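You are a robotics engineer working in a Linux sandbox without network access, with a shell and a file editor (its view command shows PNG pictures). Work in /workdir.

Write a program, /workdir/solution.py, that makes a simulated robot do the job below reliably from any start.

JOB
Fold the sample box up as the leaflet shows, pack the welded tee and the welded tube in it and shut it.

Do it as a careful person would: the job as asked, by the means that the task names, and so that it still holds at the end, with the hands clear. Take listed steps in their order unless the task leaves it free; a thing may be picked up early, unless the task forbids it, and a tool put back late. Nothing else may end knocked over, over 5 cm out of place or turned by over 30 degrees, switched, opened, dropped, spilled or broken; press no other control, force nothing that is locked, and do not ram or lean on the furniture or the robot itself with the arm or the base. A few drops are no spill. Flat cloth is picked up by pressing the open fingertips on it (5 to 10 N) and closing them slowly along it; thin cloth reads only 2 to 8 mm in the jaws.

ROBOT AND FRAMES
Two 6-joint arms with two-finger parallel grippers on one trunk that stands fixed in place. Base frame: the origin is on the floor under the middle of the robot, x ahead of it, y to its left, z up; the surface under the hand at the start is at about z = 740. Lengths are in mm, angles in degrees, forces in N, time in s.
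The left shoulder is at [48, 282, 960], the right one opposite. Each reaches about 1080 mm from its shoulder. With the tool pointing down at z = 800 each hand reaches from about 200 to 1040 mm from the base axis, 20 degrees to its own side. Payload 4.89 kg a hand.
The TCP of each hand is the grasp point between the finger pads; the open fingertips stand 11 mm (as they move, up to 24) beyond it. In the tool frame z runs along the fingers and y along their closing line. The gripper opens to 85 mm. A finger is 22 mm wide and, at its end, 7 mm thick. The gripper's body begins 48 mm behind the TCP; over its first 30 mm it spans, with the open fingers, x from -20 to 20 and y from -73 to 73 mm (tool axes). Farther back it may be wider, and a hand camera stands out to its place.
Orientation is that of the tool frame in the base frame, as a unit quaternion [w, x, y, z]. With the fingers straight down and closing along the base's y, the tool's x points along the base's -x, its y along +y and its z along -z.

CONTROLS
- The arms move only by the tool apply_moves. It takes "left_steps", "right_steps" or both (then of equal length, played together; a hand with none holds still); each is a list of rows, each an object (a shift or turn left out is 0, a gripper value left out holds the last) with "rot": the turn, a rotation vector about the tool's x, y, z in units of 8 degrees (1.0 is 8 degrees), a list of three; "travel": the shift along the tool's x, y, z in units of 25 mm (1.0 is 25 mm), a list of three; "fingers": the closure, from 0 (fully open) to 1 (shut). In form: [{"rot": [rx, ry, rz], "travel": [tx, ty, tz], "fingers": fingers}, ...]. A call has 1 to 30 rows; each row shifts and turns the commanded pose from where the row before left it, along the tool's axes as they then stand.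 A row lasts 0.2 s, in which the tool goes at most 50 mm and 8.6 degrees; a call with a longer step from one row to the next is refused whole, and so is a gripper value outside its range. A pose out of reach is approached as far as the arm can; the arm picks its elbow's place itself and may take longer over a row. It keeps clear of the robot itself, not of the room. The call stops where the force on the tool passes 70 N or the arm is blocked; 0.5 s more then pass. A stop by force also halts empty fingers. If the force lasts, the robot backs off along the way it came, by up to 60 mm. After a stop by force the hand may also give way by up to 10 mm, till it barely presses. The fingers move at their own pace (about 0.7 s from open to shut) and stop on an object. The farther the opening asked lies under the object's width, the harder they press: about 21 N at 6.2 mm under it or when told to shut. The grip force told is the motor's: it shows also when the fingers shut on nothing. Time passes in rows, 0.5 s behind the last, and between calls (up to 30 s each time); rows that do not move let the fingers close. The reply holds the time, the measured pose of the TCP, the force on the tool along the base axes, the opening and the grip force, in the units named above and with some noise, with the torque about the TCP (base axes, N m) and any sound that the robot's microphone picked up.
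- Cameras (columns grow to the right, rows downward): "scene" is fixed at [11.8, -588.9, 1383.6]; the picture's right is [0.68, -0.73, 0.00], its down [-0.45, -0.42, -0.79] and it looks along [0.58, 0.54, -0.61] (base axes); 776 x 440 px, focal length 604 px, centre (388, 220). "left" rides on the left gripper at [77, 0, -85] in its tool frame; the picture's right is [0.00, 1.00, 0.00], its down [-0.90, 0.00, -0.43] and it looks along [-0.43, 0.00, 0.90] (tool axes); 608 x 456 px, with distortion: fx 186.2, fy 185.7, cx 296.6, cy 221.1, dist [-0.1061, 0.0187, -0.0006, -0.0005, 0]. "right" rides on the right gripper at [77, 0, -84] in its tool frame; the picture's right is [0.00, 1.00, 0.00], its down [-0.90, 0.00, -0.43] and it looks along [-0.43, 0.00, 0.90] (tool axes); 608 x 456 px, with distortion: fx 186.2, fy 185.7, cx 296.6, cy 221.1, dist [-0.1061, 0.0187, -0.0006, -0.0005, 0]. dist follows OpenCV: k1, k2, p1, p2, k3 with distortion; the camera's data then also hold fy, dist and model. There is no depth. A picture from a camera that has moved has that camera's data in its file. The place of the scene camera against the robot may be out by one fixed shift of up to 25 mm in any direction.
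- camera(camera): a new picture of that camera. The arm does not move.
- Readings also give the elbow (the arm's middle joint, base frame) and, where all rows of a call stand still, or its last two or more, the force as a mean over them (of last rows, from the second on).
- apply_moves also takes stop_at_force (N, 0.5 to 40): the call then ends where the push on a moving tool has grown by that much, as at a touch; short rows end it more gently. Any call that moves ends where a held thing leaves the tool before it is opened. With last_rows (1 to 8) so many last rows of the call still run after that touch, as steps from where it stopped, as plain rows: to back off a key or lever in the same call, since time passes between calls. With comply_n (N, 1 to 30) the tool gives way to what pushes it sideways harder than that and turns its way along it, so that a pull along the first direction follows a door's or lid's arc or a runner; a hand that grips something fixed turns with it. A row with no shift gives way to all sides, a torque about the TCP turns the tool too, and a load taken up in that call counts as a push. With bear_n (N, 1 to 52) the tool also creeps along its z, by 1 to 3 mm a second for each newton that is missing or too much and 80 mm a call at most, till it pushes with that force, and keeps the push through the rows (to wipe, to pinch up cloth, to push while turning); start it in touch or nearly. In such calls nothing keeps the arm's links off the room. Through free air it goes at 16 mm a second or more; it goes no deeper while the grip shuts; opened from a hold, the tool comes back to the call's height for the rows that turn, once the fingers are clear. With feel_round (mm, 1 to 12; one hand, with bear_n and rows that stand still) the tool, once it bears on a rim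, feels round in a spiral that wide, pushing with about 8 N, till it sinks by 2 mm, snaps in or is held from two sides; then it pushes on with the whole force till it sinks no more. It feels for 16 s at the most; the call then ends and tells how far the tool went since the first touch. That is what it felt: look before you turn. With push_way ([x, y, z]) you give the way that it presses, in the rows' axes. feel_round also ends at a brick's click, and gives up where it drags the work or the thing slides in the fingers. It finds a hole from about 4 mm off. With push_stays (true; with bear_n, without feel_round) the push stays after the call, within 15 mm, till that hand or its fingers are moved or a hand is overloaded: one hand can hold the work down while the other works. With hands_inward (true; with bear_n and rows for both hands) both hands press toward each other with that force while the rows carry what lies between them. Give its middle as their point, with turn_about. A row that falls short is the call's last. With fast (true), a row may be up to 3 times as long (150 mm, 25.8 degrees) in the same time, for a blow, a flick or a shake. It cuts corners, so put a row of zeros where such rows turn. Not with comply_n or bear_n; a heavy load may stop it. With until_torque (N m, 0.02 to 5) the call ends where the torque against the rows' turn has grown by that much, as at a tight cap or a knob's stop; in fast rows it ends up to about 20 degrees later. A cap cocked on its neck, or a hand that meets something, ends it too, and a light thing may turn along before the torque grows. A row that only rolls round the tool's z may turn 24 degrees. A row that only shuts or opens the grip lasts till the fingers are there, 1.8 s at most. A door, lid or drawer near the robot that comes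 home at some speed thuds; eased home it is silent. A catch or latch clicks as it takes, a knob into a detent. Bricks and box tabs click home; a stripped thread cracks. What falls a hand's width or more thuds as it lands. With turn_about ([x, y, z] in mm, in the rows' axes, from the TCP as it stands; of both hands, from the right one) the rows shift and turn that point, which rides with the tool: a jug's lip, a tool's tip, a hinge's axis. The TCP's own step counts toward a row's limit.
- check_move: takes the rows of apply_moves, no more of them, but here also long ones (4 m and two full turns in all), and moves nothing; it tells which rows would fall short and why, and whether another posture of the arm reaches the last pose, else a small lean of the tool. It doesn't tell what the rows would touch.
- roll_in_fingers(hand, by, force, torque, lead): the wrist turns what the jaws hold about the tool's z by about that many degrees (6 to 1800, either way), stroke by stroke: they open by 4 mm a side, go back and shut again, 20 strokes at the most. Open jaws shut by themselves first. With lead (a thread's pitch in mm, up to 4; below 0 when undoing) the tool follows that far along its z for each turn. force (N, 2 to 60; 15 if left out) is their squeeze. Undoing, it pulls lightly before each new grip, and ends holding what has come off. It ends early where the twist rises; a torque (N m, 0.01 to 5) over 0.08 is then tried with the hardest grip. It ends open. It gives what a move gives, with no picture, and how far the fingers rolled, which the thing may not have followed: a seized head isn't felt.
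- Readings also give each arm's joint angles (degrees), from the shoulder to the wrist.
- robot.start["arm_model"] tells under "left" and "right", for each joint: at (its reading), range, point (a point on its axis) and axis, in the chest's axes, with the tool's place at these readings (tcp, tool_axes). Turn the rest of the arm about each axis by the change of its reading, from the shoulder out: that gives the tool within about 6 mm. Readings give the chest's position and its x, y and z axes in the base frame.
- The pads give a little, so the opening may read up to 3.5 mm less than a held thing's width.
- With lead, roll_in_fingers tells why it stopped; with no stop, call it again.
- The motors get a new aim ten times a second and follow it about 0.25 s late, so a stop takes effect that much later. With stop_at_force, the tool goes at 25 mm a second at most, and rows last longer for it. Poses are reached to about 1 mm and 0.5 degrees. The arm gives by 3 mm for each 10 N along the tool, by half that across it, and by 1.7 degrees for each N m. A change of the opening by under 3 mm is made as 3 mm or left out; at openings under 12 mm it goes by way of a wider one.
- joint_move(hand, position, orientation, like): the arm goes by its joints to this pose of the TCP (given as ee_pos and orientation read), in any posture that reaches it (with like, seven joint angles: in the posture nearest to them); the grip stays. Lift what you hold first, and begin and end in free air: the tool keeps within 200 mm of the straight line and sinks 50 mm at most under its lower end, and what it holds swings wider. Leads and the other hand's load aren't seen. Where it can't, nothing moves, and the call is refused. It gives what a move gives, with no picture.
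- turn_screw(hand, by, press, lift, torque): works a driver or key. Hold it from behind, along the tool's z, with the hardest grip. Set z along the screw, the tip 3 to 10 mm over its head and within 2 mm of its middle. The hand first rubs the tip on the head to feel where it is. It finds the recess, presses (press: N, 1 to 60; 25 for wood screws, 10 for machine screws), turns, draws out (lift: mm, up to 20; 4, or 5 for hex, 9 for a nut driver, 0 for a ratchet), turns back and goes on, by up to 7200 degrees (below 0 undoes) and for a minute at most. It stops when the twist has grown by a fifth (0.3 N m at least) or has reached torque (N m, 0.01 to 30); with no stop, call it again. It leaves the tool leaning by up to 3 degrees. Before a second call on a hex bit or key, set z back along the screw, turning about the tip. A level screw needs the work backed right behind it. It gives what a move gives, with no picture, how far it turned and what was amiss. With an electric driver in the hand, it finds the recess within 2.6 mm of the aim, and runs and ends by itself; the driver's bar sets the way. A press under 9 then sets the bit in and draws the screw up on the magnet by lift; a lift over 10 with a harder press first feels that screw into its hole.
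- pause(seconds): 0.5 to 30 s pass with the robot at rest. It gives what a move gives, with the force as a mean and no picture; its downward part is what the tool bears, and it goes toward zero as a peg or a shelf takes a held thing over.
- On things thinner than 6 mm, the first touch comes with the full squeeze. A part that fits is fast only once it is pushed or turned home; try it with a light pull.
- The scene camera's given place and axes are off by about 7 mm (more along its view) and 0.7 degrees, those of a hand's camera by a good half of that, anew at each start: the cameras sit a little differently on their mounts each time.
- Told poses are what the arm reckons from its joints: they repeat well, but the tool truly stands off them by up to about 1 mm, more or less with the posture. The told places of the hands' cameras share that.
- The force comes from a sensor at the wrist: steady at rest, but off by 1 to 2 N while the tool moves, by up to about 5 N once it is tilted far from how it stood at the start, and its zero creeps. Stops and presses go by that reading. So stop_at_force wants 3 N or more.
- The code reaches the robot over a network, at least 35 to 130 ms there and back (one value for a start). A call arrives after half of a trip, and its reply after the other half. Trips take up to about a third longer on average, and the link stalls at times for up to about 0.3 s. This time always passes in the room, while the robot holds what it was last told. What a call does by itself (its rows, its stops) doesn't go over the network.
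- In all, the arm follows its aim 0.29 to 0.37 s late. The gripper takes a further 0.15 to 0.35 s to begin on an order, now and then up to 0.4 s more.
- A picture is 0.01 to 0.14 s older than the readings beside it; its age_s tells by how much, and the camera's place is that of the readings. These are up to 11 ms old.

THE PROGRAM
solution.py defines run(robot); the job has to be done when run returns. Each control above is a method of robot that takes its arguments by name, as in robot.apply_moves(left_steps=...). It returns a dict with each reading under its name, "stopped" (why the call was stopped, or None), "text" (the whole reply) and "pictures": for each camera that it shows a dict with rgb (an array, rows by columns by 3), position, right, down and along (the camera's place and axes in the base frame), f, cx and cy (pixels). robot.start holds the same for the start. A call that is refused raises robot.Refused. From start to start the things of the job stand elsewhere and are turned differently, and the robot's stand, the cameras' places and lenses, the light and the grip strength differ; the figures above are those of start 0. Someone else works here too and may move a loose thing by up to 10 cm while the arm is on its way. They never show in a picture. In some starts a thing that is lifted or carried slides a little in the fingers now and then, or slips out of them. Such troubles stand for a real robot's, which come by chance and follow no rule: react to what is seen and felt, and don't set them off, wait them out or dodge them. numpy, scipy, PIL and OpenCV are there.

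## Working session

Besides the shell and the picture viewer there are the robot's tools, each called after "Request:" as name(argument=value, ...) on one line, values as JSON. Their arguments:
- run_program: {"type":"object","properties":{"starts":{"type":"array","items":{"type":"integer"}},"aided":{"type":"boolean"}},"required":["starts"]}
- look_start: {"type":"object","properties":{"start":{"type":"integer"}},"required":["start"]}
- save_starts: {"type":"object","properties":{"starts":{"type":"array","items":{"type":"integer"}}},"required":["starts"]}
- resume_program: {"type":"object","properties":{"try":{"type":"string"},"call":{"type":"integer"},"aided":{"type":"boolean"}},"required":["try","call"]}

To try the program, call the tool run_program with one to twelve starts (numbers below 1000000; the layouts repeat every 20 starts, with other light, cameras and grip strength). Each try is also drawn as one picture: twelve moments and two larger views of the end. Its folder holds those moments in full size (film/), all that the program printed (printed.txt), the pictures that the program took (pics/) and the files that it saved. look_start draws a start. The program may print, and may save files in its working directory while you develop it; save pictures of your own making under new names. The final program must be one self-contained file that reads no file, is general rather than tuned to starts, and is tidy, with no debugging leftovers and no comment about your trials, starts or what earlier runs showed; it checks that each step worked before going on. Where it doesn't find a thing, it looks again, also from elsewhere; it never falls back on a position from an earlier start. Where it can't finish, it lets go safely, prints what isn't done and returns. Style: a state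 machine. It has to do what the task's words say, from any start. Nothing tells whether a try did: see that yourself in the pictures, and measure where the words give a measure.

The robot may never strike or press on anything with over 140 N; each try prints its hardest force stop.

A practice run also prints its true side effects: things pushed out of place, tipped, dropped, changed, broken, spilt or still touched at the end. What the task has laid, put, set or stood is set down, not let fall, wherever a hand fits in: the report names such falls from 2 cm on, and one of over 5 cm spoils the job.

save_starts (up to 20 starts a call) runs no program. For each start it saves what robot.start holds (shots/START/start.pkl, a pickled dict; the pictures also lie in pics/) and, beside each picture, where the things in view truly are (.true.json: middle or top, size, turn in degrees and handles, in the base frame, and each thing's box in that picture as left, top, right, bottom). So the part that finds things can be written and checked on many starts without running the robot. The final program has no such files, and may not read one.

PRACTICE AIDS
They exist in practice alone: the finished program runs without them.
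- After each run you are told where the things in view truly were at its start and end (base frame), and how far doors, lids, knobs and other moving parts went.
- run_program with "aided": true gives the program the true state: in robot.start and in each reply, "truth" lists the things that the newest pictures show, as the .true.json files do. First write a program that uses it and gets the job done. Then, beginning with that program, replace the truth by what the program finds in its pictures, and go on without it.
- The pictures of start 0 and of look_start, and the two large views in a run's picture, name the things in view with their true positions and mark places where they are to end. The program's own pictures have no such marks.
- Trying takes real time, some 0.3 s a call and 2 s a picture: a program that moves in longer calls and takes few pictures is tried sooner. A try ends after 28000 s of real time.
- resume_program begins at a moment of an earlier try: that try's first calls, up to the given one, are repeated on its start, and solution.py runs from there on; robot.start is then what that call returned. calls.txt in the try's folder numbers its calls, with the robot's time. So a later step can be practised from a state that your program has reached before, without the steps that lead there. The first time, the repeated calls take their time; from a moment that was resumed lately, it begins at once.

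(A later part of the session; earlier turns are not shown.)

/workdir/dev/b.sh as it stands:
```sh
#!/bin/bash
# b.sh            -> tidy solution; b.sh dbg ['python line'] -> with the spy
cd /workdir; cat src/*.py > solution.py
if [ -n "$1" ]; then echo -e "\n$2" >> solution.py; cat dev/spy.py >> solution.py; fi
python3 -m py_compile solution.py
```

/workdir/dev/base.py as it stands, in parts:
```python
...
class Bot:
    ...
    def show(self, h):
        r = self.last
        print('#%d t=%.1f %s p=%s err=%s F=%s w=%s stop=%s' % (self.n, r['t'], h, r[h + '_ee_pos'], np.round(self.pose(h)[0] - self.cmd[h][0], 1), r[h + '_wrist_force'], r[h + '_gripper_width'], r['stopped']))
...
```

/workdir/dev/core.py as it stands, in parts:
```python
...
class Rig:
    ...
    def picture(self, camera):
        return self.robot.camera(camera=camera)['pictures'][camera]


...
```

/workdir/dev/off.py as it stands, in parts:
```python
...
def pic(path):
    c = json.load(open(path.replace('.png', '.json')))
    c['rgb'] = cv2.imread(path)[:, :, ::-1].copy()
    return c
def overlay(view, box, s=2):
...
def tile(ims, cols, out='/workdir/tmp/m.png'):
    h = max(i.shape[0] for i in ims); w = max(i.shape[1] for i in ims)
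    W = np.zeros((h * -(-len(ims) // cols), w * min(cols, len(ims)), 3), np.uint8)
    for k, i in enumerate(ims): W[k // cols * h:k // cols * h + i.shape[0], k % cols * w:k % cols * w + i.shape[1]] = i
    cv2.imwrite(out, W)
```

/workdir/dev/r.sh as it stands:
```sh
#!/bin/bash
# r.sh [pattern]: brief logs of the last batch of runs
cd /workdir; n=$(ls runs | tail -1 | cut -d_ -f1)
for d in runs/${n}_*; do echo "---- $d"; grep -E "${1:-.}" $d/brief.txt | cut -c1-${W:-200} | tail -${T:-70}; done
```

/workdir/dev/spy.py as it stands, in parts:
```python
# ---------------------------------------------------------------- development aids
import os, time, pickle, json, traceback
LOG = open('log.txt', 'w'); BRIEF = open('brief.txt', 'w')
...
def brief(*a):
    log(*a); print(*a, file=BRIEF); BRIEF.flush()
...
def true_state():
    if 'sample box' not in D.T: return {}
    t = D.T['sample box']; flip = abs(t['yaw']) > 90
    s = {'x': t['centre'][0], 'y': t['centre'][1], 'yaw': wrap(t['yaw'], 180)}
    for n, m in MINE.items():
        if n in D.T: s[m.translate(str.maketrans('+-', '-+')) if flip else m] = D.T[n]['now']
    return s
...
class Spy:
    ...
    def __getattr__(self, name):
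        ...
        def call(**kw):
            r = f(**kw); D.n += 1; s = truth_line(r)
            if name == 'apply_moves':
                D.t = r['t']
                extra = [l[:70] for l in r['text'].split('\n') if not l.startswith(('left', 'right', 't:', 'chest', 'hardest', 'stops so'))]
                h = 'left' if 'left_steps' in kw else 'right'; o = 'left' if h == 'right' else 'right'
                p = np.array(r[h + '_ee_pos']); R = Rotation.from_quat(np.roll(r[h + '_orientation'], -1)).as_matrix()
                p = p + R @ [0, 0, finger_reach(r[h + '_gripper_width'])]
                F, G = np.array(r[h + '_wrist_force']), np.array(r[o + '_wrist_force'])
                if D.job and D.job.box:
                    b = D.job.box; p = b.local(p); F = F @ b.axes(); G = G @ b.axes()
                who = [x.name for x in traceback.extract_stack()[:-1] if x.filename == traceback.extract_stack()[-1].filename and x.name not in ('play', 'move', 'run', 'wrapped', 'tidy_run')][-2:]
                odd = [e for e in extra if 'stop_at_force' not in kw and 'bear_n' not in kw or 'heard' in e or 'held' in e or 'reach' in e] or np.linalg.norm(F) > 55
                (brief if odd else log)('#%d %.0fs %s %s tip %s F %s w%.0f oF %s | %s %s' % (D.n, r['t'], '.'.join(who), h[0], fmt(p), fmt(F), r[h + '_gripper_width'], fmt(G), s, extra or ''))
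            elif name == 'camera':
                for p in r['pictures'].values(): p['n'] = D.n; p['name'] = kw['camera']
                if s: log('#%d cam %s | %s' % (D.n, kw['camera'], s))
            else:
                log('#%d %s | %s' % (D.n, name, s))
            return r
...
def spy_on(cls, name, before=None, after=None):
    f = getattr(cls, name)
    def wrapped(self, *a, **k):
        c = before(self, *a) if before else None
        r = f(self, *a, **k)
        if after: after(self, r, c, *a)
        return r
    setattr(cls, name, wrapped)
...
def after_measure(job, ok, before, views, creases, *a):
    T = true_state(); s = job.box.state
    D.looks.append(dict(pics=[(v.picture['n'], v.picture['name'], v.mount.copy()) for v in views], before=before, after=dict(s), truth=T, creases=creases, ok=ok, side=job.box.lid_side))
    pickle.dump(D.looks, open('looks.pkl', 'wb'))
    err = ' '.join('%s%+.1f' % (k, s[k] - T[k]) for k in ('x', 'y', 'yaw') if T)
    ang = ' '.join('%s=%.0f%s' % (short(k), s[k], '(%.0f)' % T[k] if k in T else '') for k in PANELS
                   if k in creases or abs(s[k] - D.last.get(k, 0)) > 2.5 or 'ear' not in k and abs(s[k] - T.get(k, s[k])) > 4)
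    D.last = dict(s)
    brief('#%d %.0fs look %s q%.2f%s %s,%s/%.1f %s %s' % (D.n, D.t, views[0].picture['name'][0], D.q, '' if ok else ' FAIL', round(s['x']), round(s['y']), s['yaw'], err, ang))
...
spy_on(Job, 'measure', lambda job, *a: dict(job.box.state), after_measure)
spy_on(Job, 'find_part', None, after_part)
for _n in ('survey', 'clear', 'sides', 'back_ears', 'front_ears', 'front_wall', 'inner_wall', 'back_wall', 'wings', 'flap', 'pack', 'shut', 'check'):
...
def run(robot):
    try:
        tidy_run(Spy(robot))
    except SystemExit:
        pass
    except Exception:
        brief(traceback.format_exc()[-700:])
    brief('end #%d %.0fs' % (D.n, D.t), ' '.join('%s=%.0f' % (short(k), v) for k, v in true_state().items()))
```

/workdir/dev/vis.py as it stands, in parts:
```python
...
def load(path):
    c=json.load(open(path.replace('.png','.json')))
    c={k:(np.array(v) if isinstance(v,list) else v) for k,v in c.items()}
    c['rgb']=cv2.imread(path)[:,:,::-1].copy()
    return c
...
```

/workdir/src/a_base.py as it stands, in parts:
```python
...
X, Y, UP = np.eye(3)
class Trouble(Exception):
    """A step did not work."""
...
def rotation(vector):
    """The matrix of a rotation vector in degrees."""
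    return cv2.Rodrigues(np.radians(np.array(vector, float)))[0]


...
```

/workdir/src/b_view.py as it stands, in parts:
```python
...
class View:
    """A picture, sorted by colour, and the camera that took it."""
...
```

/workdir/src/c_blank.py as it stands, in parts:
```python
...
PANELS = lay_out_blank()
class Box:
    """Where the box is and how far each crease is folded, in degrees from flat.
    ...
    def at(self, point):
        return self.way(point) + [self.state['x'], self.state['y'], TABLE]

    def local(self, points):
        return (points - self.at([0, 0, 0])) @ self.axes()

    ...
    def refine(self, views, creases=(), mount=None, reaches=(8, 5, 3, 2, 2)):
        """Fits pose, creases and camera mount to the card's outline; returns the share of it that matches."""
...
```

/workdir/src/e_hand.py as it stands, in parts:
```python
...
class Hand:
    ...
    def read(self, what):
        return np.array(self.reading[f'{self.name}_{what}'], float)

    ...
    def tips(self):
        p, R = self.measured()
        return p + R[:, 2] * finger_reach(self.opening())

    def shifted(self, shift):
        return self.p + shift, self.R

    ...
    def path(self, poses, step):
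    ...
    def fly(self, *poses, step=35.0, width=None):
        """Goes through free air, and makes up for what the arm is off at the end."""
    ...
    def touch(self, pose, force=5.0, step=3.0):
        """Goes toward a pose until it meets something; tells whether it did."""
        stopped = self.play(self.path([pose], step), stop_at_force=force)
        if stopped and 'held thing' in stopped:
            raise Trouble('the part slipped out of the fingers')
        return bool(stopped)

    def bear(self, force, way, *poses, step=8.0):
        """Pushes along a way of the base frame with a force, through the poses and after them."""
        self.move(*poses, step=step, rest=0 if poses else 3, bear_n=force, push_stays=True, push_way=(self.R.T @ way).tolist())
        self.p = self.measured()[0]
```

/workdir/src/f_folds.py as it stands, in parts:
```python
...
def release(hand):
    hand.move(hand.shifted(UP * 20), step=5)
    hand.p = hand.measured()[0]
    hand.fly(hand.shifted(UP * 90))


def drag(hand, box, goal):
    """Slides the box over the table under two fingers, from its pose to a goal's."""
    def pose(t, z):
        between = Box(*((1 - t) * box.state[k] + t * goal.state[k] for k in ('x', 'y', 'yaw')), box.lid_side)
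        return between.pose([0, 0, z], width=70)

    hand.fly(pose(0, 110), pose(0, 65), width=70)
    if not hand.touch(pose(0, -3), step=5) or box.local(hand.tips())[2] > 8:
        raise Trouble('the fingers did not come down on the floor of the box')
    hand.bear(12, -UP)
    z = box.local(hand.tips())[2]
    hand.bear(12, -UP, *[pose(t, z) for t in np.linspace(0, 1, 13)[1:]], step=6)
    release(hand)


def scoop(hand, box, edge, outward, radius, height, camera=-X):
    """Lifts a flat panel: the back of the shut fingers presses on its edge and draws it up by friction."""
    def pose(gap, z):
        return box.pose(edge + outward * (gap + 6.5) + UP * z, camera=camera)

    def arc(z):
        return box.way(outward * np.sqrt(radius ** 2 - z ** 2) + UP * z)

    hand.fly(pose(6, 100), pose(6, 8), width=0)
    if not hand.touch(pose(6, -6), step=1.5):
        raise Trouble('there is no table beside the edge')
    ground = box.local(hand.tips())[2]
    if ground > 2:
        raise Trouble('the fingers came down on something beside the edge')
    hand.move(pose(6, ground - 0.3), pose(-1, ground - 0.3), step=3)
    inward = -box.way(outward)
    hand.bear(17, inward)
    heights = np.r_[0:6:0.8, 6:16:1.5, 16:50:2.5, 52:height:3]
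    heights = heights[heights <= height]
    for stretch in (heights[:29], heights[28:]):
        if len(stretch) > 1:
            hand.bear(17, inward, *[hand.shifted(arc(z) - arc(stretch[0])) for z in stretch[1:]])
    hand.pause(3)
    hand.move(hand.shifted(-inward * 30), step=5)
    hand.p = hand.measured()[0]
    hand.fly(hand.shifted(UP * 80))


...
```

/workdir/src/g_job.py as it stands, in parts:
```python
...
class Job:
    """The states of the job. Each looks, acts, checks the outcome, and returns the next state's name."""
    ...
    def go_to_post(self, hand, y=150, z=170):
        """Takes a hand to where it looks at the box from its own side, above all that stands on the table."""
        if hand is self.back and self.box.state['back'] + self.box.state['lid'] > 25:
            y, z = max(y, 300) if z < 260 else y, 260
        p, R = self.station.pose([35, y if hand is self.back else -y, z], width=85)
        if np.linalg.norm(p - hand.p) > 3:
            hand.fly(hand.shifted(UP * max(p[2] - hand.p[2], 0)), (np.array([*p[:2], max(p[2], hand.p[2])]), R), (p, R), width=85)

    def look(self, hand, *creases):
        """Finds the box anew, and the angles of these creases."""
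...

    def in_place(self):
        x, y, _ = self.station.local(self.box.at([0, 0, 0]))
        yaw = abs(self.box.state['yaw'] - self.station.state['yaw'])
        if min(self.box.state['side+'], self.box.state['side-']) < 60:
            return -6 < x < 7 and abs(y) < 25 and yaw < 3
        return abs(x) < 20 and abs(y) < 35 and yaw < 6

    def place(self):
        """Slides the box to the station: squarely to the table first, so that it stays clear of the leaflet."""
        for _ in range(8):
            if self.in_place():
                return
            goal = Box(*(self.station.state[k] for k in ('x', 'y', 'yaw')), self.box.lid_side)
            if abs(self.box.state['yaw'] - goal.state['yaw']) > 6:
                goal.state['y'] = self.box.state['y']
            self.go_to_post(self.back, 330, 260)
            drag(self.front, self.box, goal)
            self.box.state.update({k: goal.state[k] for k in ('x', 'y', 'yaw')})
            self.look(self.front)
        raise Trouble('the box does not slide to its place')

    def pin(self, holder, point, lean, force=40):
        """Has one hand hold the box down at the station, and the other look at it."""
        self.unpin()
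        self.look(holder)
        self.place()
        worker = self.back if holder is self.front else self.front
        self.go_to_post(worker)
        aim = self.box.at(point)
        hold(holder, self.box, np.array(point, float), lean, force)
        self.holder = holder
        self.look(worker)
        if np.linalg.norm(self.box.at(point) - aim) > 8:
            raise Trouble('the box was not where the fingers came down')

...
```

```bash
cd /workdir && dev/r.sh
```

```text
---- runs/040_start0
start @448,-33,741/-20/0 tee@546,-344,750/-30/0 tube@487,327,750/-147/0
== survey #0 0s
station 464 -30 0.0 q0.99 [ 5.1  1.3 -0.1  0.1  0.6  0.1] [ 3.1 -0.   7.1 -0.4 -0.2 -0.1]
== clear #29 41s
#36 part tube m0.97 486 326 32 err -1 -1 -1
#53 part tube m0.97 376 -290 180 err -0 -0 -0
== clear #53 91s
== sides #53 91s
#55 93s look r q1.00 447,-34/-19.7 x-0.6 y-1.1 yaw+0.3 
#60 106s drag.release r tip 15 5 12 F -1 -0 -0 w60 oF -0 0 0 |  ['stopped in row 4 (right hand): the held thing left the tool; the comma']
#64 110s look r q0.98 452,-34/-18.8 x-1.2 y-1.3 yaw+0.2 
#69 122s drag.release r tip 12 4 14 F -0 -0 0 w69 oF -0 0 0 |  ['stopped in row 4 (right hand): the held thing left the tool; the comma']
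#73 127s look r q0.97 454,-34/-18.1 x-1.1 y-1.3 yaw-0.1 
#78 139s drag.release r tip 11 2 14 F -0 0 -0 w70 oF 0 0 -0 |  ['stopped in row 4 (right hand): the held thing left the tool; the comma']
#82 144s look r q0.91 455,-35/-17.7 x-1.1 y-1.7 yaw+0.3 
#87 156s drag.release r tip 9 2 12 F -0 -0 -0 w69 oF -0 0 -0 |  ['stopped in row 4 (right hand): the held thing left the tool; the comma']
#91 161s look r q1.00 455,-34/-17.5 x-0.8 y-1.4 yaw-0.5 
#96 173s drag.release r tip 9 2 15 F -0 -0 -0 w69 oF 0 0 -0 |  ['stopped in row 4 (right hand): the held thing left the tool; the comma']
#100 178s look r q0.94 456,-34/-17.4 x-1.3 y-1.4 yaw-0.4 
#105 190s drag.release r tip 8 2 13 F -0 -0 -0 w69 oF 0 0 0 |  ['stopped in row 4 (right hand): the held thing left the tool; the comma']
#109 195s look r q0.98 456,-34/-17.1 x-0.7 y-1.4 yaw-0.1 
#114 207s drag.release r tip 8 1 13 F -1 -0 0 w70 oF 1 0 0 |  ['stopped in row 4 (right hand): the held thing left the tool; the comma']
#118 212s look r q0.96 456,-35/-17.0 x-0.6 y-1.9 yaw-0.0 
#123 224s drag.release r tip 8 2 11 F -1 -0 0 w67 oF 0 -0 0 |  ['stopped in row 3 (right hand): the held thing left the tool; the comma']
#127 228s look r q0.98 457,-34/-16.8 x-1.2 y-1.2 yaw+0.2 
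#127 TROUBLE the box does not slide to its place
Traceback (most recent call last):
  File "solution.py", line 1276, in run
    tidy_run(Spy(robot))
    ~~~~~~~~^^^^^^^^^^^^
  File "solution.py", line 1159, in run
    state = getattr(job, state)()
  File "solution.py", line 1225, in wrapped
    r = f(self, *a, **k)
  File "solution.py", line 1059, in sides
    self.pin(self.front, [-13 * s, -35, CARD], 30)
    ~~~~~~~~^^^^^^^^^^^^^^^^^^^^^^^^^^^^^^^^^^^^^^
  File "solution.py", line 915, in pin
    self.place()
    ~~~~~~~~~~^^
  File "solution.py", line 909, in place
    raise Trouble('the box does not slide to its place')
<run_path>.Trouble: the box does not slide to its place
end #127 228s x=458 y=-33 yaw=-17 side-=0 side+=0 front=0 back=0 top=-0 inner=-0 lid=-0 flap=0 wing-=0 wing+=0 fe-=0 fe+=0 be-=0 be+=0
```

```bash
cd /workdir && python3 - <<'E'
p='src/f_folds.py'; s=open(p).read()
a=s.index('def drag('); b=s.index('def scoop(')
s=s[:a]+'''def press_flat(hand, box, point, width, force):
    def pose(z):
        return box.pose(point + UP * z, width=width)

    hand.fly(pose(110), pose(65 if box.state['side-'] or box.state['side+'] else 15), width=width)
    if not hand.touch(pose(-3), step=5) or box.local(hand.tips())[2] > 8:
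        raise Trouble('the fingers did not come down on the card as expected')
    hand.bear(force, -UP)


def slide(hand, box, shift):
    """Slides the box over the table under two fingers."""
    press_flat(hand, box, np.zeros(3), 70, 15)
    hand.bear(15, -UP, hand.shifted(shift), step=6)
    release(hand)


def swing(pivot, hand, box, angle):
    """Turns the box about one hand's shut fingers, the other hand leading the flat lid round."""
    press_flat(pivot, box, -40 * Y, 0, 6)
    press_flat(hand, box, 260 * Y, 0, 25)
    centre = box.at(-40 * Y)
    turns = [rotation(UP * angle * t) for t in np.linspace(0, 1, 7)[1:]]
    hand.bear(25, -UP, *[(centre + R @ (hand.p - centre), R @ hand.R) for R in turns], step=6)
    release(hand)
    release(pivot)


'''+s[b:]
open(p,'w').write(s)
p='src/g_job.py'; s=open(p).read()
a=s.index('    def in_place('); b=s.index('    def pin(')
s=s[:a]+'''    def place(self):
        """Brings the box to the station: squarely to the table first, so that it stays clear of the leaflet."""
        box, station = self.box, self.station
        for _ in range(8):
            strict = min(box.state['side+'], box.state['side-']) < 60
            shift, angle = station.at([0, 0, 0]) - box.at([0, 0, 0]), station.state['yaw'] - box.state['yaw']
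            if abs(angle) > (3 if strict else 8) and box.state['back'] + box.state['lid'] < 5:
                self.go_to_post(self.back, 260)
                swing(self.front, self.back, box, angle)
                box.state['yaw'] += angle
                self.go_to_post(self.back)
            elif abs(shift[0]) > (5 if strict else 20) or abs(shift[1]) > (20 if strict else 35):
                self.go_to_post(self.back, 330, 260)
                slide(self.front, box, shift)
                box.state.update(x=station.state['x'], y=station.state['y'])
            else:
                return
            self.look(self.front)
        raise Trouble('the box does not slide to its place')

'''+s[b:]
open(p,'w').write(s)
p='dev/spy.py'; s=open(p).read()
s=s.replace("brief(traceback.format_exc()[-700:])","brief(traceback.format_exc()[-500:] if not isinstance(sys.exc_info()[1], Trouble) else 'gave up')").replace("import os,","import sys, os,")
s=s.replace("or 'held' in e or","or 'held' in e and 'release' not in who or").replace("if 'stop_at_force' not in kw and 'bear_n' not in kw or","if 'stop_at_force' not in kw and 'bear_n' not in kw and 'held' not in e or")
open(p,'w').write(s)
E
dev/b.sh dbg "RESUME='/workdir/runs/040_start0/at_53.pkl'"
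```

```text
(no output)
```

Request:
resume_program(try="040_start0", call=53, aided=true)

```text
start 0: the program ran to its end; ended at 258 s after 82 calls; force stops 0; side effects: lab box is still touched; picture: runs/041_start0/film.png
truly, at the start (base frame, mm): sample box middle [448.0, -33.0, 741.0], turned -20.0 degrees; welded tee middle [546.0, -344.0, 750.0], turned -30.0 degrees; sample box inside top [449.0, -31.0, 743.0], turned -20.0 degrees; welded tube middle [487.0, 327.0, 750.0], turned -147.0 degrees; sample box lid flap middle [550.0, 253.0, 741.0], turned to 0.0 degrees (shut 90.0, open 0.0); sample box lid middle [518.0, 162.0, 741.0], turned to 0.0 degrees (shut 90.0, open 0.0); sample box right lid wing middle [618.0, 130.0, 741.0], turned to 0.0 degrees (shut 90.0, open 0.0); sample box left lid wing middle [419.0, 201.0, 741.0], turned to 0.0 degrees (shut 90.0, open 0.0); sample box right front ear middle [521.0, -173.0, 741.0], turned to -0.0 degrees (shut 90.0, open 0.0); leaflet middle [754.0, -13.0, 873.0], turned -89.0 degrees; sample box back wall middle [484.0, 67.0, 741.0], turned to -0.0 degrees (shut 90.0, open 0.0); sample box right back ear middle [593.0, 28.0, 741.0], turned to 0.0 degrees (shut 90.0, open 0.0); sample box left back ear middle [374.0, 106.0, 741.0], turned to 0.0 degrees (shut 90.0, open 0.0); sample box inner wall middle [394.0, -185.0, 741.0], turned to 0.0 degrees (shut 90.0, open 0.0); sample box wall top middle [403.0, -159.0, 741.0], turned to -0.0 degrees (shut 90.0, open 0.0); sample box right side middle [557.0, -72.0, 741.0], turned to 0.0 degrees (shut 90.0, open 0.0)
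truly, at the end (base frame, mm): sample box middle [468.0, -30.0, 741.0], turned 0.0 degrees; welded tee middle [546.0, -344.0, 750.0], turned -30.0 degrees; sample box inside top [468.0, -28.0, 743.0], turned 0.0 degrees; welded tube middle [377.0, -289.0, 750.0], turned -180.0 degrees; sample box front wall middle [467.0, -136.0, 742.0], turned to 0.2 degrees (shut 90.0, open 0.0); sample box wall top middle [467.0, -164.0, 742.0], turned to -0.0 degrees (shut 90.0, open 0.0); sample box left side middle [378.0, -29.0, 766.0], turned to 93.1 degrees (shut 90.0, open 0.0); sample box right side middle [584.0, -30.0, 742.0], turned to 0.2 degrees (shut 90.0, open 0.0); sample box inner wall middle [467.0, -191.0, 742.0], turned to -0.0 degrees (shut 90.0, open 0.0); sample box right front ear middle [583.0, -138.0, 742.0], turned to 0.0 degrees (shut 90.0, open 0.0); sample box left front ear middle [360.0, -131.0, 767.0], turned to -35.0 degrees (shut 90.0, open 0.0); sample box back wall middle [468.0, 77.0, 742.0], turned to 0.1 degrees (shut 90.0, open 0.0); sample box right back ear middle [584.0, 75.0, 742.0], turned to 0.1 degrees (shut 90.0, open 0.0); sample box left back ear middle [362.0, 72.0, 767.0], turned to -35.0 degrees (shut 90.0, open 0.0); sample box lid middle [469.0, 178.0, 742.0], turned to -0.1 degrees (shut 90.0, open 0.0); sample box right lid wing middle [575.0, 180.0, 742.0], turned to 0.1 degrees (shut 90.0, open 0.0)
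truly, parts that move: sample box lid flap turns from 90 (shut) to 0 (open) degrees: 0 at the start, 0 to 0.2 on the way, 0.2 at the end; sample box lid turns from 90 (shut) to 0 (open) degrees: 0 at the start, -0.1 to 0 on the way, -0.1 at the end; sample box right lid wing turns from 90 (shut) to 0 (open) degrees: 0 at the start, 0 to 0.1 on the way, 0.1 at the end; sample box left lid wing turns from 90 (shut) to 0 (open) degrees: 0 at the start, 0 to 0.2 on the way, 0.2 at the end; sample box right front ear turns from 90 (shut) to 0 (open) degrees: -0 at the start, -0 to -0 on the way, 0 at the end; sample box back wall turns from 90 (shut) to 0 (open) degrees: -0 at the start, -0 to 0.1 on the way, 0.1 at the end; sample box right back ear turns from 90 (shut) to 0 (open) degrees: 0 at the start, 0 to 0.1 on the way, 0.1 at the end; sample box left back ear turns from 90 (shut) to 0 (open) degrees: 0 at the start, -62.9 to 0.2 on the way, -35 at the end
```

```bash
cd /workdir && dev/r.sh
```

```text
---- runs/041_start0
start @448,-33,741/-20/0 tee@546,-344,750/-30/0 tube@377,-289,750/-180/0
== sides #53 0s
#55 93s look r q1.00 447,-34/-19.7 x-0.7 y-1.0 yaw+0.3 
#72 120s look r q0.98 417,-31/-5.5 x-0.5 y-1.1 yaw-0.5 
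#87 144s look r q0.95 410,-31/-2.0 x-0.8 y-1.5 yaw-0.0 
#97 162s look r q0.96 458,-31/-0.2 x-0.5 y-1.6 yaw-0.2 
#106 176s look r q0.98 463,-30/-0.0 x-1.0 y-1.0 yaw-0.0 
#111 188s look l q1.00 462,-29/0.1 x-2.3 y+0.1 yaw+0.1 
#122 214s look l q0.97 465,-30/-0.5 x-3.0 y-0.6 yaw-0.5 side-=29(20)
#131 253s look l q0.85 FAIL 465,-30/-0.5 x-3.0 y+0.4 yaw-0.5 side-=94(93)
#133 255s look l q0.69 FAIL 465,-30/-0.5 x-3.0 y+0.4 yaw-0.5 side-=94(93)
#135 257s look l q0.62 FAIL 465,-30/-0.5 x-3.0 y+0.4 yaw-0.5 side-=94(93)
#135 TROUBLE the box does not look as it should
gave up
end #135 257s x=468 y=-30 yaw=0 side-=93 side+=0 front=0 back=0 top=-0 inner=-0 lid=-0 flap=0 wing-=0 wing+=0 fe-=-35 fe+=0 be-=-35 be+=0
```

```bash
cd /workdir && ls runs/040_start0/pics/*.png | xargs -n1 basename | head -20 | tr '\n' ' '; cat > tmp/t.py <<'E'
import sys; sys.path.insert(0,'dev')
from off import *
np.set_printoptions(precision=2,suppress=True,linewidth=200)
for run,t in (('040_start0',(448,-33,-20)),('039_start0',(448,-33,-20))):
  for h in ('left','right'):
    fs=sorted(glob.glob(f'runs/{run}/pics/*_{h}.png'))[:7]
    mount=np.zeros(6); views=[View(pic(f),mount) for f in fs]
    b=Box(*t,1); q=b.refine(views[2:6],mount=mount)
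    print(h,q,mount,np.array([b.state[k] for k in ('x','y','yaw')])-t)
    for f,v in zip(fs,views):
        c=Box(*t,1); q=c.refine([v]); print('  ',f[-14:],'%.2f'%q,np.array([c.state[k] for k in ('x','y','yaw')])-t,v.picture['age_s'],v.picture['position'])
E
python3 tmp/t.py
```

```text
000_left.png 000_right.png 000_scene.png 006_left.png 007_right.png 008_scene.png 010_left.png 013_left.png 015_left.png 018_left.png 021_left.png 023_right.png 026_right.png 028_right.png 031_right.png 036_right.png 040_right.png 045_left.png 066_right.png 068_right.png left 0.9917808219178083 [ 5.13  1.35 -0.13  0.08  0.57  0.14] [-2.26 -0.35  0.39]
   s/000_left.png 1.00 [-2.26 -0.41  0.42] 0.132 [518.2, 239.0, 1161.2]
   s/006_left.png 1.00 [-2.57  0.22  0.43] 0.142 [423.0, 299.3, 1133.7]
   s/010_left.png 1.00 [-2.23 -0.44  0.39] 0.133 [419.9, 130.7, 1003.3]
   s/013_left.png 0.99 [-2.42 -0.28  0.35] 0.123 [430.3, 93.6, 1004.1]
   s/015_left.png 0.97 [-2.45 -0.77  0.25] 0.115 [430.8, -50.5, 1003.5]
   s/018_left.png 1.00 [-2.06 -0.07  0.46] 0.138 [420.9, -8.1, 1003.9]
   s/021_left.png 0.98 [-2.39  0.06  0.41] 0.114 [419.4, 349.7, 1094.1]
right 0.9865771812080537 [ 3.12 -0.04  7.08 -0.42 -0.21 -0.14] [-0.97 -0.15  0.27]
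   /000_right.png 1.00 [-1.14 -1.44  0.27] 0.137 [518.8, -344.8, 1164.8]
   /007_right.png 0.99 [-1.34 -1.54  0.31] 0.132 [422.8, -300.6, 1134.7]
   /023_right.png 0.99 [-0.92 -0.08  0.32] 0.111 [419.7, -87.0, 1004.7]
   /026_right.png 0.96 [-1.02 -0.29  0.2 ] 0.135 [429.6, -49.6, 1004.5]
   /028_right.png 1.00 [-0.97 -0.25  0.3 ] 0.107 [430.5, 94.0, 1005.0]
   /031_right.png 1.00 [-0.95 -0.1   0.24] 0.13 [420.0, 52.7, 1004.5]
   /036_right.png 0.97 [-0.71 -1.44  0.29] 0.105 [418.8, -350.7, 1093.2]
left 0.9972260748959778 [5.13 1.18 0.16 0.01 0.54 0.13] [-1.9  -0.41  0.36]
   s/000_left.png 1.00 [-1.77 -0.57  0.4 ] 0.132 [518.2, 239.0, 1161.2]
   s/006_left.png 1.00 [-2.16 -0.01  0.42] 0.142 [423.0, 299.3, 1133.7]
   s/010_left.png 1.00 [-1.91 -0.55  0.39] 0.129 [420.1, 131.0, 1004.1]
   s/013_left.png 0.99 [-1.96 -0.24  0.27] 0.139 [430.1, 93.4, 1004.3]
   s/015_left.png 0.99 [-1.94 -0.2   0.28] 0.111 [431.3, -50.5, 1003.5]
   s/018_left.png 1.00 [-1.78 -0.48  0.43] 0.111 [421.0, -8.4, 1003.9]
   s/021_left.png 1.00 [-2.05  0.05  0.4 ] 0.13 [419.3, 349.4, 1094.1]
right 0.9879032258064516 [ 2.41 -0.02  7.39 -0.46 -0.08 -0.26] [-0.65 -0.43  0.45]
   /000_right.png 1.00 [-1.45 -1.81  0.46] 0.137 [518.8, -344.8, 1164.8]
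   /007_right.png 1.00 [-1.53 -1.63  0.48] 0.109 [422.8, -300.6, 1134.7]
   /023_right.png 0.99 [-0.63 -0.34  0.49] 0.114 [419.5, -87.4, 1004.4]
   /026_right.png 0.96 [-0.62 -0.51  0.41] 0.105 [429.9, -50.1, 1004.4]
   /028_right.png 1.00 [-0.7  -0.55  0.44] 0.12 [430.4, 94.0, 1004.8]
   /031_right.png 0.99 [-0.68 -0.4   0.43] 0.12 [419.9, 51.6, 1005.1]
   /035_right.png 0.97 [-1.09 -1.3   0.49] 0.135 [421.1, -350.1, 1095.0]xargs: basename: terminated by signal 13
```

```bash
cd /workdir && cat > dev/show.py <<'E'
"""show.py run n1 n2 ... [t]: overlays of looks (estimate, or truth with t)."""
import sys; sys.path.insert(0,'/workdir/dev')
from off import *
def looks(run):
    d=glob.glob('/workdir/runs/%s*'%run)[0]
    out=pickle.load(open(d+'/looks.pkl','rb'))
    for L in out: L['dir']=d
    return out
def views_of(L): return [View(pic('%s/pics/%03d_%s.png'%(L['dir'],n,h)),m) for n,h,m in L['pics']]
def box_of(L,key):
    b=Box(0,0,0,L['side']); b.state.update(L[key]); return b
if __name__=='__main__':
    key='truth' if 't' in sys.argv else 'after'; ns=[int(a) for a in sys.argv[2:] if a.isdigit()]
    ims=[]
    for L in looks(sys.argv[1]):
        for v,p in zip(views_of(L),L['pics']) if any(p[0] in ns for p in L['pics']) else ():
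            im=overlay(v,box_of(L,key),2 if len(ns)<3 else 1.5); ims.append(im[:int(im.shape[0]*0.75)])
    tile(ims,2 if len(ims)>2 else 1)
E
grep -E "^#(11[2-9]|12[0-9]|13[01]) " runs/041_start0/log.txt | cut -c1-200; rm tmp/m.png; python3 dev/show.py 041 122 131
```

```text
#112 192s scoop.fly l tip -151 8 8 F 0 -0 1 w0 oF -4 4 40 |  
#113 193s scoop.fly l tip -152 10 8 F 0 0 0 w0 oF -4 3 40 |  
#114 196s scoop.touch l tip -153 10 -0 F 0 -0 0 w0 oF -4 4 40 |  ['stopped in row 9 (left hand): the force on the tool changed by as much']
#115 197s sides.scoop l tip -145 10 -0 F -1 -0 3 w0 oF -4 3 40 |  
#116 198s scoop.bear l tip -144 10 -1 F -14 0 5 w0 oF -4 3 40 |  
#117 203s scoop.bear l tip -129 10 30 F -11 2 2 w0 oF 0 2 39 | side-=39 @467,-29,741/-1/0 
#118 pause | side-=44 @468,-29,741/-1/0
#119 209s sides.scoop l tip -151 10 30 F 1 0 0 w0 oF -0 2 39 | side-=20 @468,-29,741/0/0 
#120 210s scoop.fly l tip -151 10 111 F -0 -0 -0 w0 oF -0 2 39 |  
#121 214s go_to_post.fly l tip 38 148 171 F 0 -0 0 w85 oF 0 2 39 |  
#122 214s look l q0.97 465,-30/-0.5 x-3.0 y-0.6 yaw-0.5 side-=29(20)
#123 218s bend_side.fly l tip -155 20 2 F 0 0 0 w0 oF -1 3 39 |  
#124 224s sides.bend_side l tip -73 20 35 F -2 1 2 w0 oF -1 2 39 | side-=126 @468,-30,741/0/0 
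#125 226s sides.bend_side l tip -60 19 21 F -8 2 18 w0 oF -0 2 39 | side-=149 fe-=-34 be-=-34 
#126 pause | side-=156 fe-=-63 be-=-63
#127 245s sides.bend_side l tip -92 20 43 F 1 0 1 w0 oF -1 1 39 | side-=101 fe-=-35 be-=-35 
#128 248s bend_side.fly l tip -117 20 113 F 0 -0 -0 w0 oF -0 1 39 | side-=93 
#129 252s go_to_post.fly l tip 33 149 171 F -0 -0 1 w85 oF -1 2 38 |  
#130 253s go_to_post.fly l tip 33 150 170 F 1 -0 0 w85 oF -1 1 39 |  
#131 253s look l q0.85 FAIL 465,-30/-0.5 x-3.0 y+0.4 yaw-0.5 side-=94(93)Traceback (most recent call last):
  File "/workdir/dev/show.py", line 16, in <module>
    for v,p in zip(views_of(L),L['pics']) if any(p[0] in ns for p in L['pics']) else ():
                   ~~~~~~~~^^^
  File "/workdir/dev/show.py", line 9, in views_of
    def views_of(L): return [View(pic('%s/pics/%03d_%s.png'%(L['dir'],n,h)),m) for n,h,m in L['pics']]
                                  ~~~^^^^^^^^^^^^^^^^^^^^^^^^^^^^^^^^^^^^^^
  File "/workdir/dev/off.py", line 7, in pic
    c = json.load(open(path.replace('.png', '.json')))
                  ~~~~^^^^^^^^^^^^^^^^^^^^^^^^^^^^^^^
FileNotFoundError: [Errno 2] No such file or directory: '/workdir/runs/041_start0/pics/122_left.json'
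```

View /workdir/tmp/m.png

```text
The path /workdir/tmp/m.png does not exist. Please provide a valid path.
```

```bash
cd /workdir && ls runs/041_start0/pics/*.png | xargs -n1 basename | tr '\n' ' '; sed -n '1,14p;50,58p' runs/041_start0/calls.txt | cut -c1-120; grep -n " look" runs/041_start0/brief.txt | cut -d' ' -f1 | tr '\n' ' '
```

```text
069_right.png 071_right.png 092_right.png 110_right.png 122_right.png 133_right.png 139_left.png 152_left.png 163_left.png 166_left.png 168_left.png 1 1.4 s apply_moves
2 2.3 s apply_moves
3 3.8 s apply_moves
4 5.2 s apply_moves
5 5.5 s camera
6 5.6 s camera
7 5.7 s camera
8 8.3 s apply_moves
9 8.4 s camera
10 11.3 s apply_moves
11 11.3 s camera
12 16.2 s apply_moves
13 16.3 s camera
14 19.2 s apply_moves
50 88.6 s apply_moves
51 88.7 s camera
52 91.0 s apply_moves
53 91.0 s camera
54 92.7 s apply_moves
55 92.8 s camera
56 94.7 s apply_moves
57 96.8 s apply_moves
58 97.6 s apply_moves
3:#55 4:#72 5:#87 6:#97 7:#106 8:#111 9:#122 10:#131 11:#133 12:#135 13:#135 
```

```bash
cd /workdir && python3 - <<'E'
p='dev/spy.py'; s=open(p).read()
s=s.replace("(v.picture['n'], v.picture['name'], v.mount.copy())","(v.picture['n'], (v.picture['name'], list(v.picture['position']), v.picture['age_s']), v.mount.copy())")
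open(p,'w').write(s)
p='dev/show.py'; s=open(p).read()
s=s.replace("""def views_of(L): return [View(pic('%s/pics/%03d_%s.png'%(L['dir'],n,h)),m) for n,h,m in L['pics']]""","""_idx={}
def path_of(d,n,h):
    if isinstance(h,str): return '%s/pics/%03d_%s.png'%(d,{122:152,131:163}[n],h)
    if d not in _idx: _idx[d]=[(f,json.load(open(f))) for f in sorted(glob.glob(d+'/pics/*.json')) if 'true' not in f]
    return min(_idx[d],key=lambda t:np.linalg.norm(np.array(t[1]['position'])-h[1])+100*abs(t[1].get('age_s',0)-h[2])+0.001*abs(int(t[0].split('/')[-1].split('_')[0])-n*1.15))[0].replace('.json','.png')
def views_of(L): return [View(pic(path_of(L['dir'],n,h)),m) for n,h,m in L['pics']]""")
open(p,'w').write(s)
E
python3 dev/show.py 041 122 131 t; df -h /workdir | tail -1
```

```text
/dev/vda        252G  1.8G   80G   3% /
```

View /workdir/tmp/m.png

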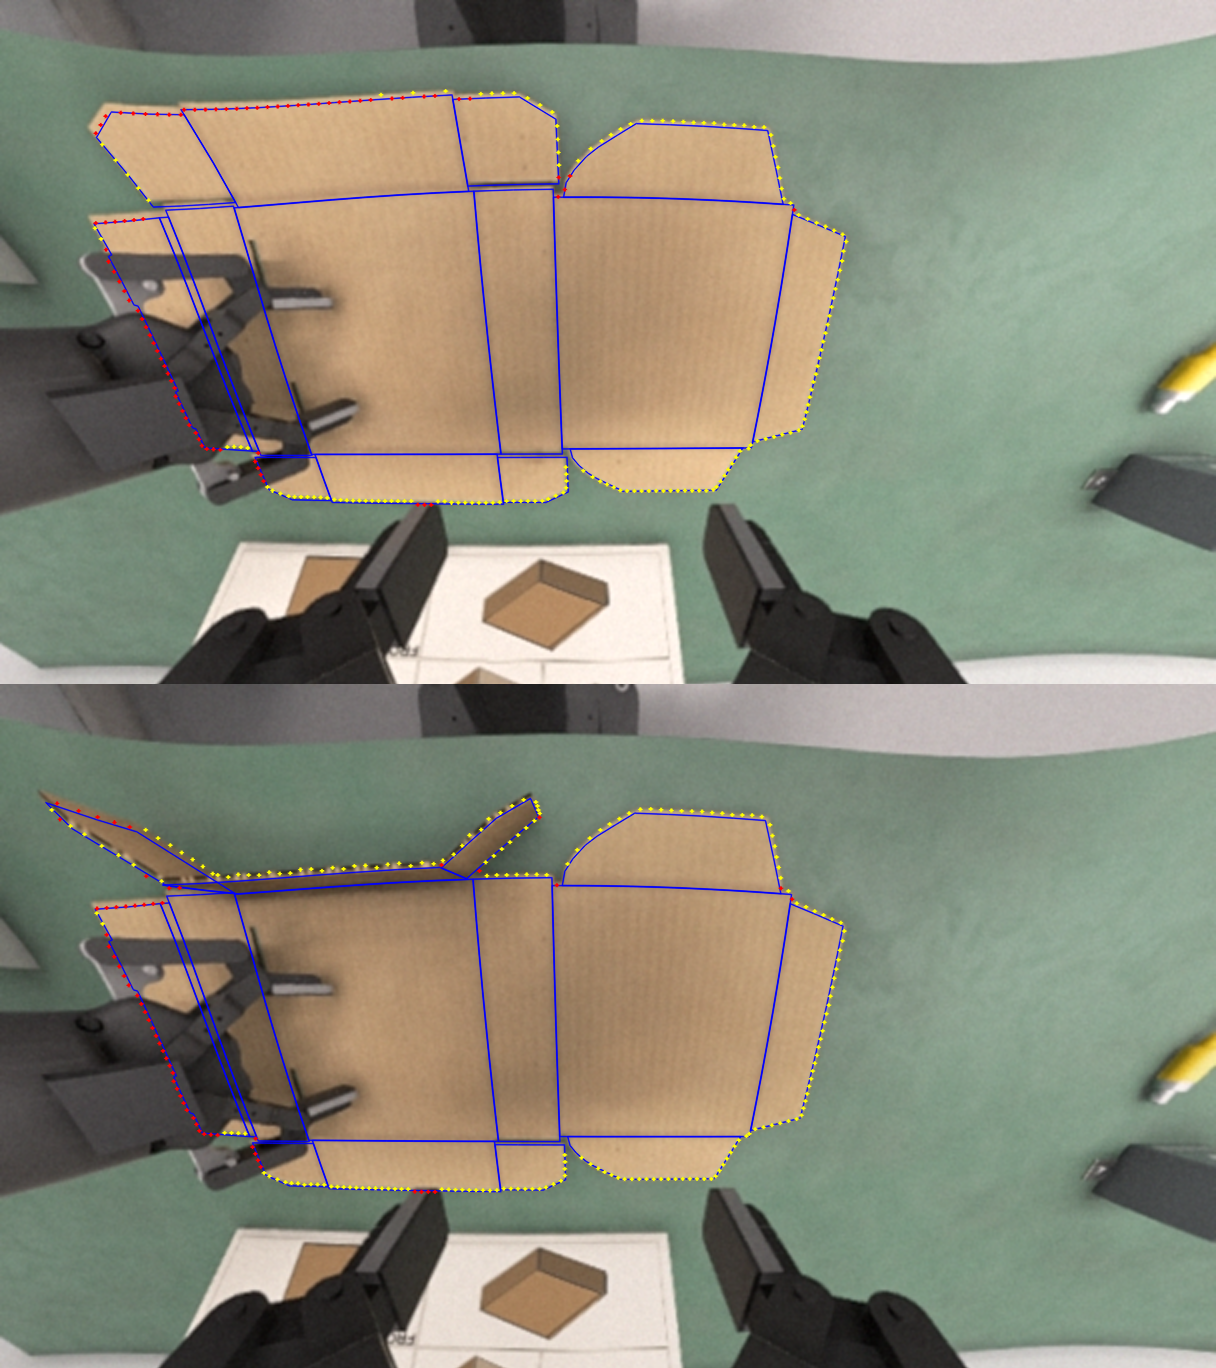

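```bash
cd /workdir && python3 - <<'E'
p='dev/spy.py'; s=open(p).read()
s=s.replace("spy_on(Job, 'find_part'","""if globals().get('TRUTH'):
    _measure = Job.measure
    def _helped(job, views, creases):
        job.box.state.update({k: v if abs(v) > 1 else 0 for k, v in true_state().items() if k in PANELS})
        _measure(job, views, ())
        job.box.state.update({k: v if abs(v) > 1 else 0 for k, v in true_state().items() if k in PANELS})
        return True
    Job.measure = _helped
spy_on(Job, 'find_part'""")
open(p,'w').write(s)
E
dev/b.sh dbg "TRUTH=1; RESUME='/workdir/runs/040_start0/at_53.pkl'"
```

```text
(no output)
```

Request:
resume_program(try="040_start0", call=53, aided=true)

```text
start 0: the program ran to its end; ended at 333 s after 103 calls; force stops 0; side effects: lab box is still touched; picture: runs/042_start0/film.png
truly, at the start (base frame, mm): sample box middle [448.0, -33.0, 741.0], turned -20.0 degrees; welded tee middle [546.0, -344.0, 750.0], turned -30.0 degrees; sample box inside top [449.0, -31.0, 743.0], turned -20.0 degrees; welded tube middle [487.0, 327.0, 750.0], turned -147.0 degrees; sample box lid flap middle [550.0, 253.0, 741.0], turned to 0.0 degrees (shut 90.0, open 0.0); sample box lid middle [518.0, 162.0, 741.0], turned to 0.0 degrees (shut 90.0, open 0.0); sample box right lid wing middle [618.0, 130.0, 741.0], turned to 0.0 degrees (shut 90.0, open 0.0); sample box left lid wing middle [419.0, 201.0, 741.0], turned to 0.0 degrees (shut 90.0, open 0.0); sample box right front ear middle [521.0, -173.0, 741.0], turned to -0.0 degrees (shut 90.0, open 0.0); leaflet middle [754.0, -13.0, 873.0], turned -89.0 degrees; sample box back wall middle [484.0, 67.0, 741.0], turned to -0.0 degrees (shut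 90.0, open 0.0); sample box right back ear middle [593.0, 28.0, 741.0], turned to 0.0 degrees (shut 90.0, open 0.0); sample box left back ear middle [374.0, 106.0, 741.0], turned to 0.0 degrees (shut 90.0, open 0.0); sample box inner wall middle [394.0, -185.0, 741.0], turned to 0.0 degrees (shut 90.0, open 0.0); sample box wall top middle [403.0, -159.0, 741.0], turned to -0.0 degrees (shut 90.0, open 0.0); sample box right side middle [557.0, -72.0, 741.0], turned to 0.0 degrees (shut 90.0, open 0.0)
truly, at the end (base frame, mm): sample box middle [467.0, -30.0, 741.0], turned 0.0 degrees; welded tee middle [546.0, -344.0, 750.0], turned -30.0 degrees; sample box inside top [467.0, -28.0, 743.0], turned 0.0 degrees; welded tube middle [377.0, -289.0, 750.0], turned -180.0 degrees; sample box front wall middle [466.0, -136.0, 742.0], turned to 0.1 degrees (shut 90.0, open 0.0); sample box left side middle [377.0, -30.0, 766.0], turned to 94.0 degrees (shut 90.0, open 0.0); sample box wall top middle [466.0, -164.0, 742.0], turned to -0.0 degrees (shut 90.0, open 0.0); sample box right side middle [561.0, -30.0, 766.0], turned to 82.4 degrees (shut 90.0, open 0.0); sample box left front ear middle [358.0, -131.0, 767.0], turned to -38.4 degrees (shut 90.0, open 0.0); sample box inner wall middle [466.0, -192.0, 742.0], turned to -0.0 degrees (shut 90.0, open 0.0); sample box back wall middle [467.0, 76.0, 742.0], turned to 0.1 degrees (shut 90.0, open 0.0); sample box right front ear middle [579.0, -132.0, 763.0], turned to -37.6 degrees (shut 90.0, open 0.0); sample box left back ear middle [360.0, 70.0, 767.0], turned to -38.4 degrees (shut 90.0, open 0.0); sample box right back ear middle [578.0, 69.0, 763.0], turned to -37.6 degrees (shut 90.0, open 0.0); sample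 box lid middle [468.0, 177.0, 742.0], turned to -0.1 degrees (shut 90.0, open 0.0); sample box right lid wing middle [573.0, 180.0, 742.0], turned to 0.2 degrees (shut 90.0, open 0.0)
truly, parts that move: sample box lid flap turns from 90 (shut) to 0 (open) degrees: 0 at the start, 0 to 0.2 on the way, 0.2 at the end; sample box lid turns from 90 (shut) to 0 (open) degrees: 0 at the start, -0.1 to 0 on the way, -0.1 at the end; sample box right lid wing turns from 90 (shut) to 0 (open) degrees: 0 at the start, 0 to 0.2 on the way, 0.2 at the end; sample box left lid wing turns from 90 (shut) to 0 (open) degrees: 0 at the start, 0 to 0.3 on the way, 0.2 at the end; sample box right front ear turns from 90 (shut) to 0 (open) degrees: -0 at the start, -67.3 to -0 on the way, -37.6 at the end; sample box back wall turns from 90 (shut) to 0 (open) degrees: -0 at the start, -0 to 0.1 on the way, 0.1 at the end; sample box right back ear turns from 90 (shut) to 0 (open) degrees: 0 at the start, -67.2 to 0.3 on the way, -37.6 at the end; sample box left back ear turns from 90 (shut) to 0 (open) degrees: 0 at the start, -68.2 to 0.3 on the way, -38.4 at the end
```

```bash
cd /workdir && dev/r.sh
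```

```text
---- runs/042_start0
start @448,-33,741/-20/0 tee@546,-344,750/-30/0 tube@377,-289,750/-180/0
== sides #53 0s
#55 93s look r q1.00 447,-34/-19.7 x-0.8 y-0.8 yaw+0.3 
#71 119s look r q0.99 419,-31/-5.5 x-0.3 y-0.7 yaw-0.5 
#87 144s look r q0.95 412,-31/-1.9 x-0.3 y-1.6 yaw+0.1 
#97 162s look r q0.96 459,-31/-0.2 x-0.4 y-1.0 yaw-0.2 
#106 175s look r q0.95 463,-30/-0.1 x-1.1 y-1.4 yaw-0.1 
#111 187s look l q1.00 461,-30/-0.0 x-2.5 y-0.6 yaw-0.0 
#121 214s look l q1.00 466,-30/-0.5 x-2.1 y+0.1 yaw+0.5 side-=21(20)
#129 251s look l q0.98 466,-30/-0.4 x-2.1 y-0.4 yaw-0.4 side-=96(94) fe-=-39(-38) be-=-38(-38)
#134 260s look r q0.92 466,-31/-0.6 x-1.2 y-0.5 yaw+0.4 
#138 269s look l q0.98 464,-30/-0.5 x-2.7 y+0.3 yaw+0.5 
#148 295s look l q0.99 464,-30/-0.2 x-2.3 y+0.3 yaw-0.2 side+=24(24)
#156 332s look l q0.97 464,-30/-0.1 x-2.7 y+0.2 yaw-0.1 side+=83(82) fe+=-36(-38) be+=-37(-38)
#156 TROUBLE the crease of the side stands at 82 degrees
gave up
end #156 332s x=467 y=-30 yaw=0 side-=94 side+=82 front=0 back=0 top=-0 inner=-0 lid=-0 flap=0 wing-=0 wing+=0 fe-=-38 fe+=-38 be-=-38 be+=-38
```

```bash
cd /workdir && grep -E "^#(12[2-9]|13[5-9]|14[0-9]|15[0-6]) " runs/042_start0/log.txt | cut -c1-170; grep -hE "^#" runs/02[2-3]_start1/log.txt | sed -n '1,16p' | cut -c1-170
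```

```text
#122 218s bend_side.fly l tip -155 19 1 F 1 0 1 w0 oF -1 2 41 |  
#123 224s sides.bend_side l tip -73 19 34 F -3 0 2 w0 oF -1 2 40 | side-=128 
#124 226s sides.bend_side l tip -60 19 20 F -9 3 18 w0 oF -0 1 40 | side-=150 fe-=-38 be-=-38 
#125 pause | side-=158 fe-=-68 be-=-68 @468,-30,741/0/0
#126 245s sides.bend_side l tip -91 19 41 F 0 0 0 w0 oF -1 1 40 | side-=104 fe-=-38 be-=-38 
#127 247s bend_side.fly l tip -117 20 112 F 1 -0 -0 w0 oF -1 1 40 | side-=94 
#128 251s go_to_post.fly l tip 33 149 170 F 0 0 0 w85 oF -1 1 40 |  
#129 251s look l q0.98 466,-30/-0.4 x-2.1 y-0.4 yaw-0.4 side-=96(94) fe-=-39(-38) be-=-38(-38)
#135 264s hold.fly r tip -13 -26 71 F -0 1 1 w68 oF 0 0 0 |  
#136 267s hold.touch r tip -12 -26 9 F 0 1 2 w68 oF 0 0 -0 |  ['stopped in row 14 (right hand): the force on the tool changed by as mu']
#137 269s hold.bear r tip -12 -26 8 F -4 3 40 w72 oF 0 -0 0 |  
#138 269s look l q0.98 464,-30/-0.5 x-2.7 y+0.3 yaw+0.5 
#139 274s scoop.fly l tip 152 9 8 F 1 -0 1 w0 oF -4 3 40 |  
#140 276s scoop.touch l tip 153 10 -1 F 0 -1 0 w0 oF -4 3 40 |  ['stopped in row 9 (left hand): the force on the tool changed by as much']
#141 278s sides.scoop l tip 148 10 -1 F 5 -0 0 w0 oF -4 3 40 |  
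#142 279s scoop.bear l tip 146 10 1 F 15 -1 0 w0 oF -5 2 41 | side+=2 @467,-30,741/0/0 
#143 284s scoop.bear l tip 133 11 32 F 9 0 2 w0 oF -5 2 41 | side+=43 @466,-30,741/0/0 
#144 pause | side+=53
#145 290s sides.scoop l tip 148 10 30 F 1 -0 0 w0 oF -5 2 40 | side+=24 
#146 291s scoop.fly l tip 148 10 110 F 1 -0 0 w0 oF -5 2 40 |  
#147 295s go_to_post.fly l tip 34 150 170 F 0 -0 0 w85 oF -5 2 40 |  
#148 295s look l q0.99 464,-30/-0.2 x-2.3 y+0.3 yaw-0.2 side+=24(24)
#149 299s bend_side.fly l tip 155 20 2 F 1 -0 0 w0 oF -5 2 40 |  
#150 305s sides.bend_side l tip 74 20 35 F 2 -1 4 w0 oF -5 2 40 | side+=126 
#151 307s sides.bend_side l tip 63 19 23 F 5 3 19 w0 oF -5 2 40 | side+=148 fe+=-29 be+=-29 
#152 pause | side+=157 fe+=-67 be+=-67
#153 326s sides.bend_side l tip 93 20 43 F -0 0 4 w0 oF -4 2 40 | side+=103 fe+=-38 be+=-38 
#154 329s bend_side.fly l tip 118 19 112 F 1 -0 -0 w0 oF -4 3 40 | side+=82 @467,-30,741/0/0 
#155 332s go_to_post.fly l tip 35 149 170 F 1 -1 0 w85 oF -5 2 41 |  
#156 332s look l q0.97 464,-30/-0.1 x-2.7 y+0.2 yaw-0.1 side+=83(82) fe+=-36(-38) be+=-37(-38)
#156 TROUBLE the crease of the side stands at 82 degrees
#8 22s l tip -154 20 1 F -0 -0 0 w0 oF 0 2 40 | LS=16 @494,70,741/0/0 
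#9 28s l tip -74 20 34 F -4 0 0 w0 oF 1 1 40 | LS=128 
#10 30s l tip -61 20 19 F -9 3 17 w0 oF 1 1 40 | lbe=-43 lfe=-43 LS=152 @495,70,741/0/0 
#11 pause | lbe=-70 lfe=-70 LS=158
#12 49s l tip -92 20 42 F -0 0 0 w0 oF 1 1 40 | lbe=-40 lfe=-40 LS=104 
#13 52s l tip -117 21 102 F 0 -0 -0 w0 oF 1 1 40 | LS=94 
#14 54s r tip 9 -26 9 F 2 0 0 w68 oF 0 -0 -0 | @493,70,741/0/0 ['stopped in row 4 (right hand): the held thing left the tool;']
#23 73s l tip 155 20 1 F -0 -0 -0 w0 oF -4 2 39 | RS=17 
#24 79s l tip 74 20 34 F 3 0 0 w0 oF -3 2 39 | RS=128 
#25 81s l tip 62 20 22 F 5 2 17 w0 oF -3 2 39 | rbe=-31 rfe=-32 RS=148 
#26 pause | rbe=-67 rfe=-67 RS=157
#27 100s l tip 92 21 41 F -0 0 -0 w0 oF -3 2 39 | rbe=-38 rfe=-38 RS=104 
#28 103s l tip 118 21 102 F -0 0 -0 w0 oF -3 2 38 | RS=94 
#29 105s r tip -12 -26 10 F 2 1 0 w68 oF -0 -0 -0 |  ['stopped in row 4 (right hand): the held thing left the tool;']
#33 112s l tip 93 121 6 F 1 0 -0 w46 oF 0 -0 20 | rbe=-19 RS=82 
#34 115s l tip 50 115 6 F 1 1 -0 w46 oF 0 -1 20 | rbe=38 RS=89 
```

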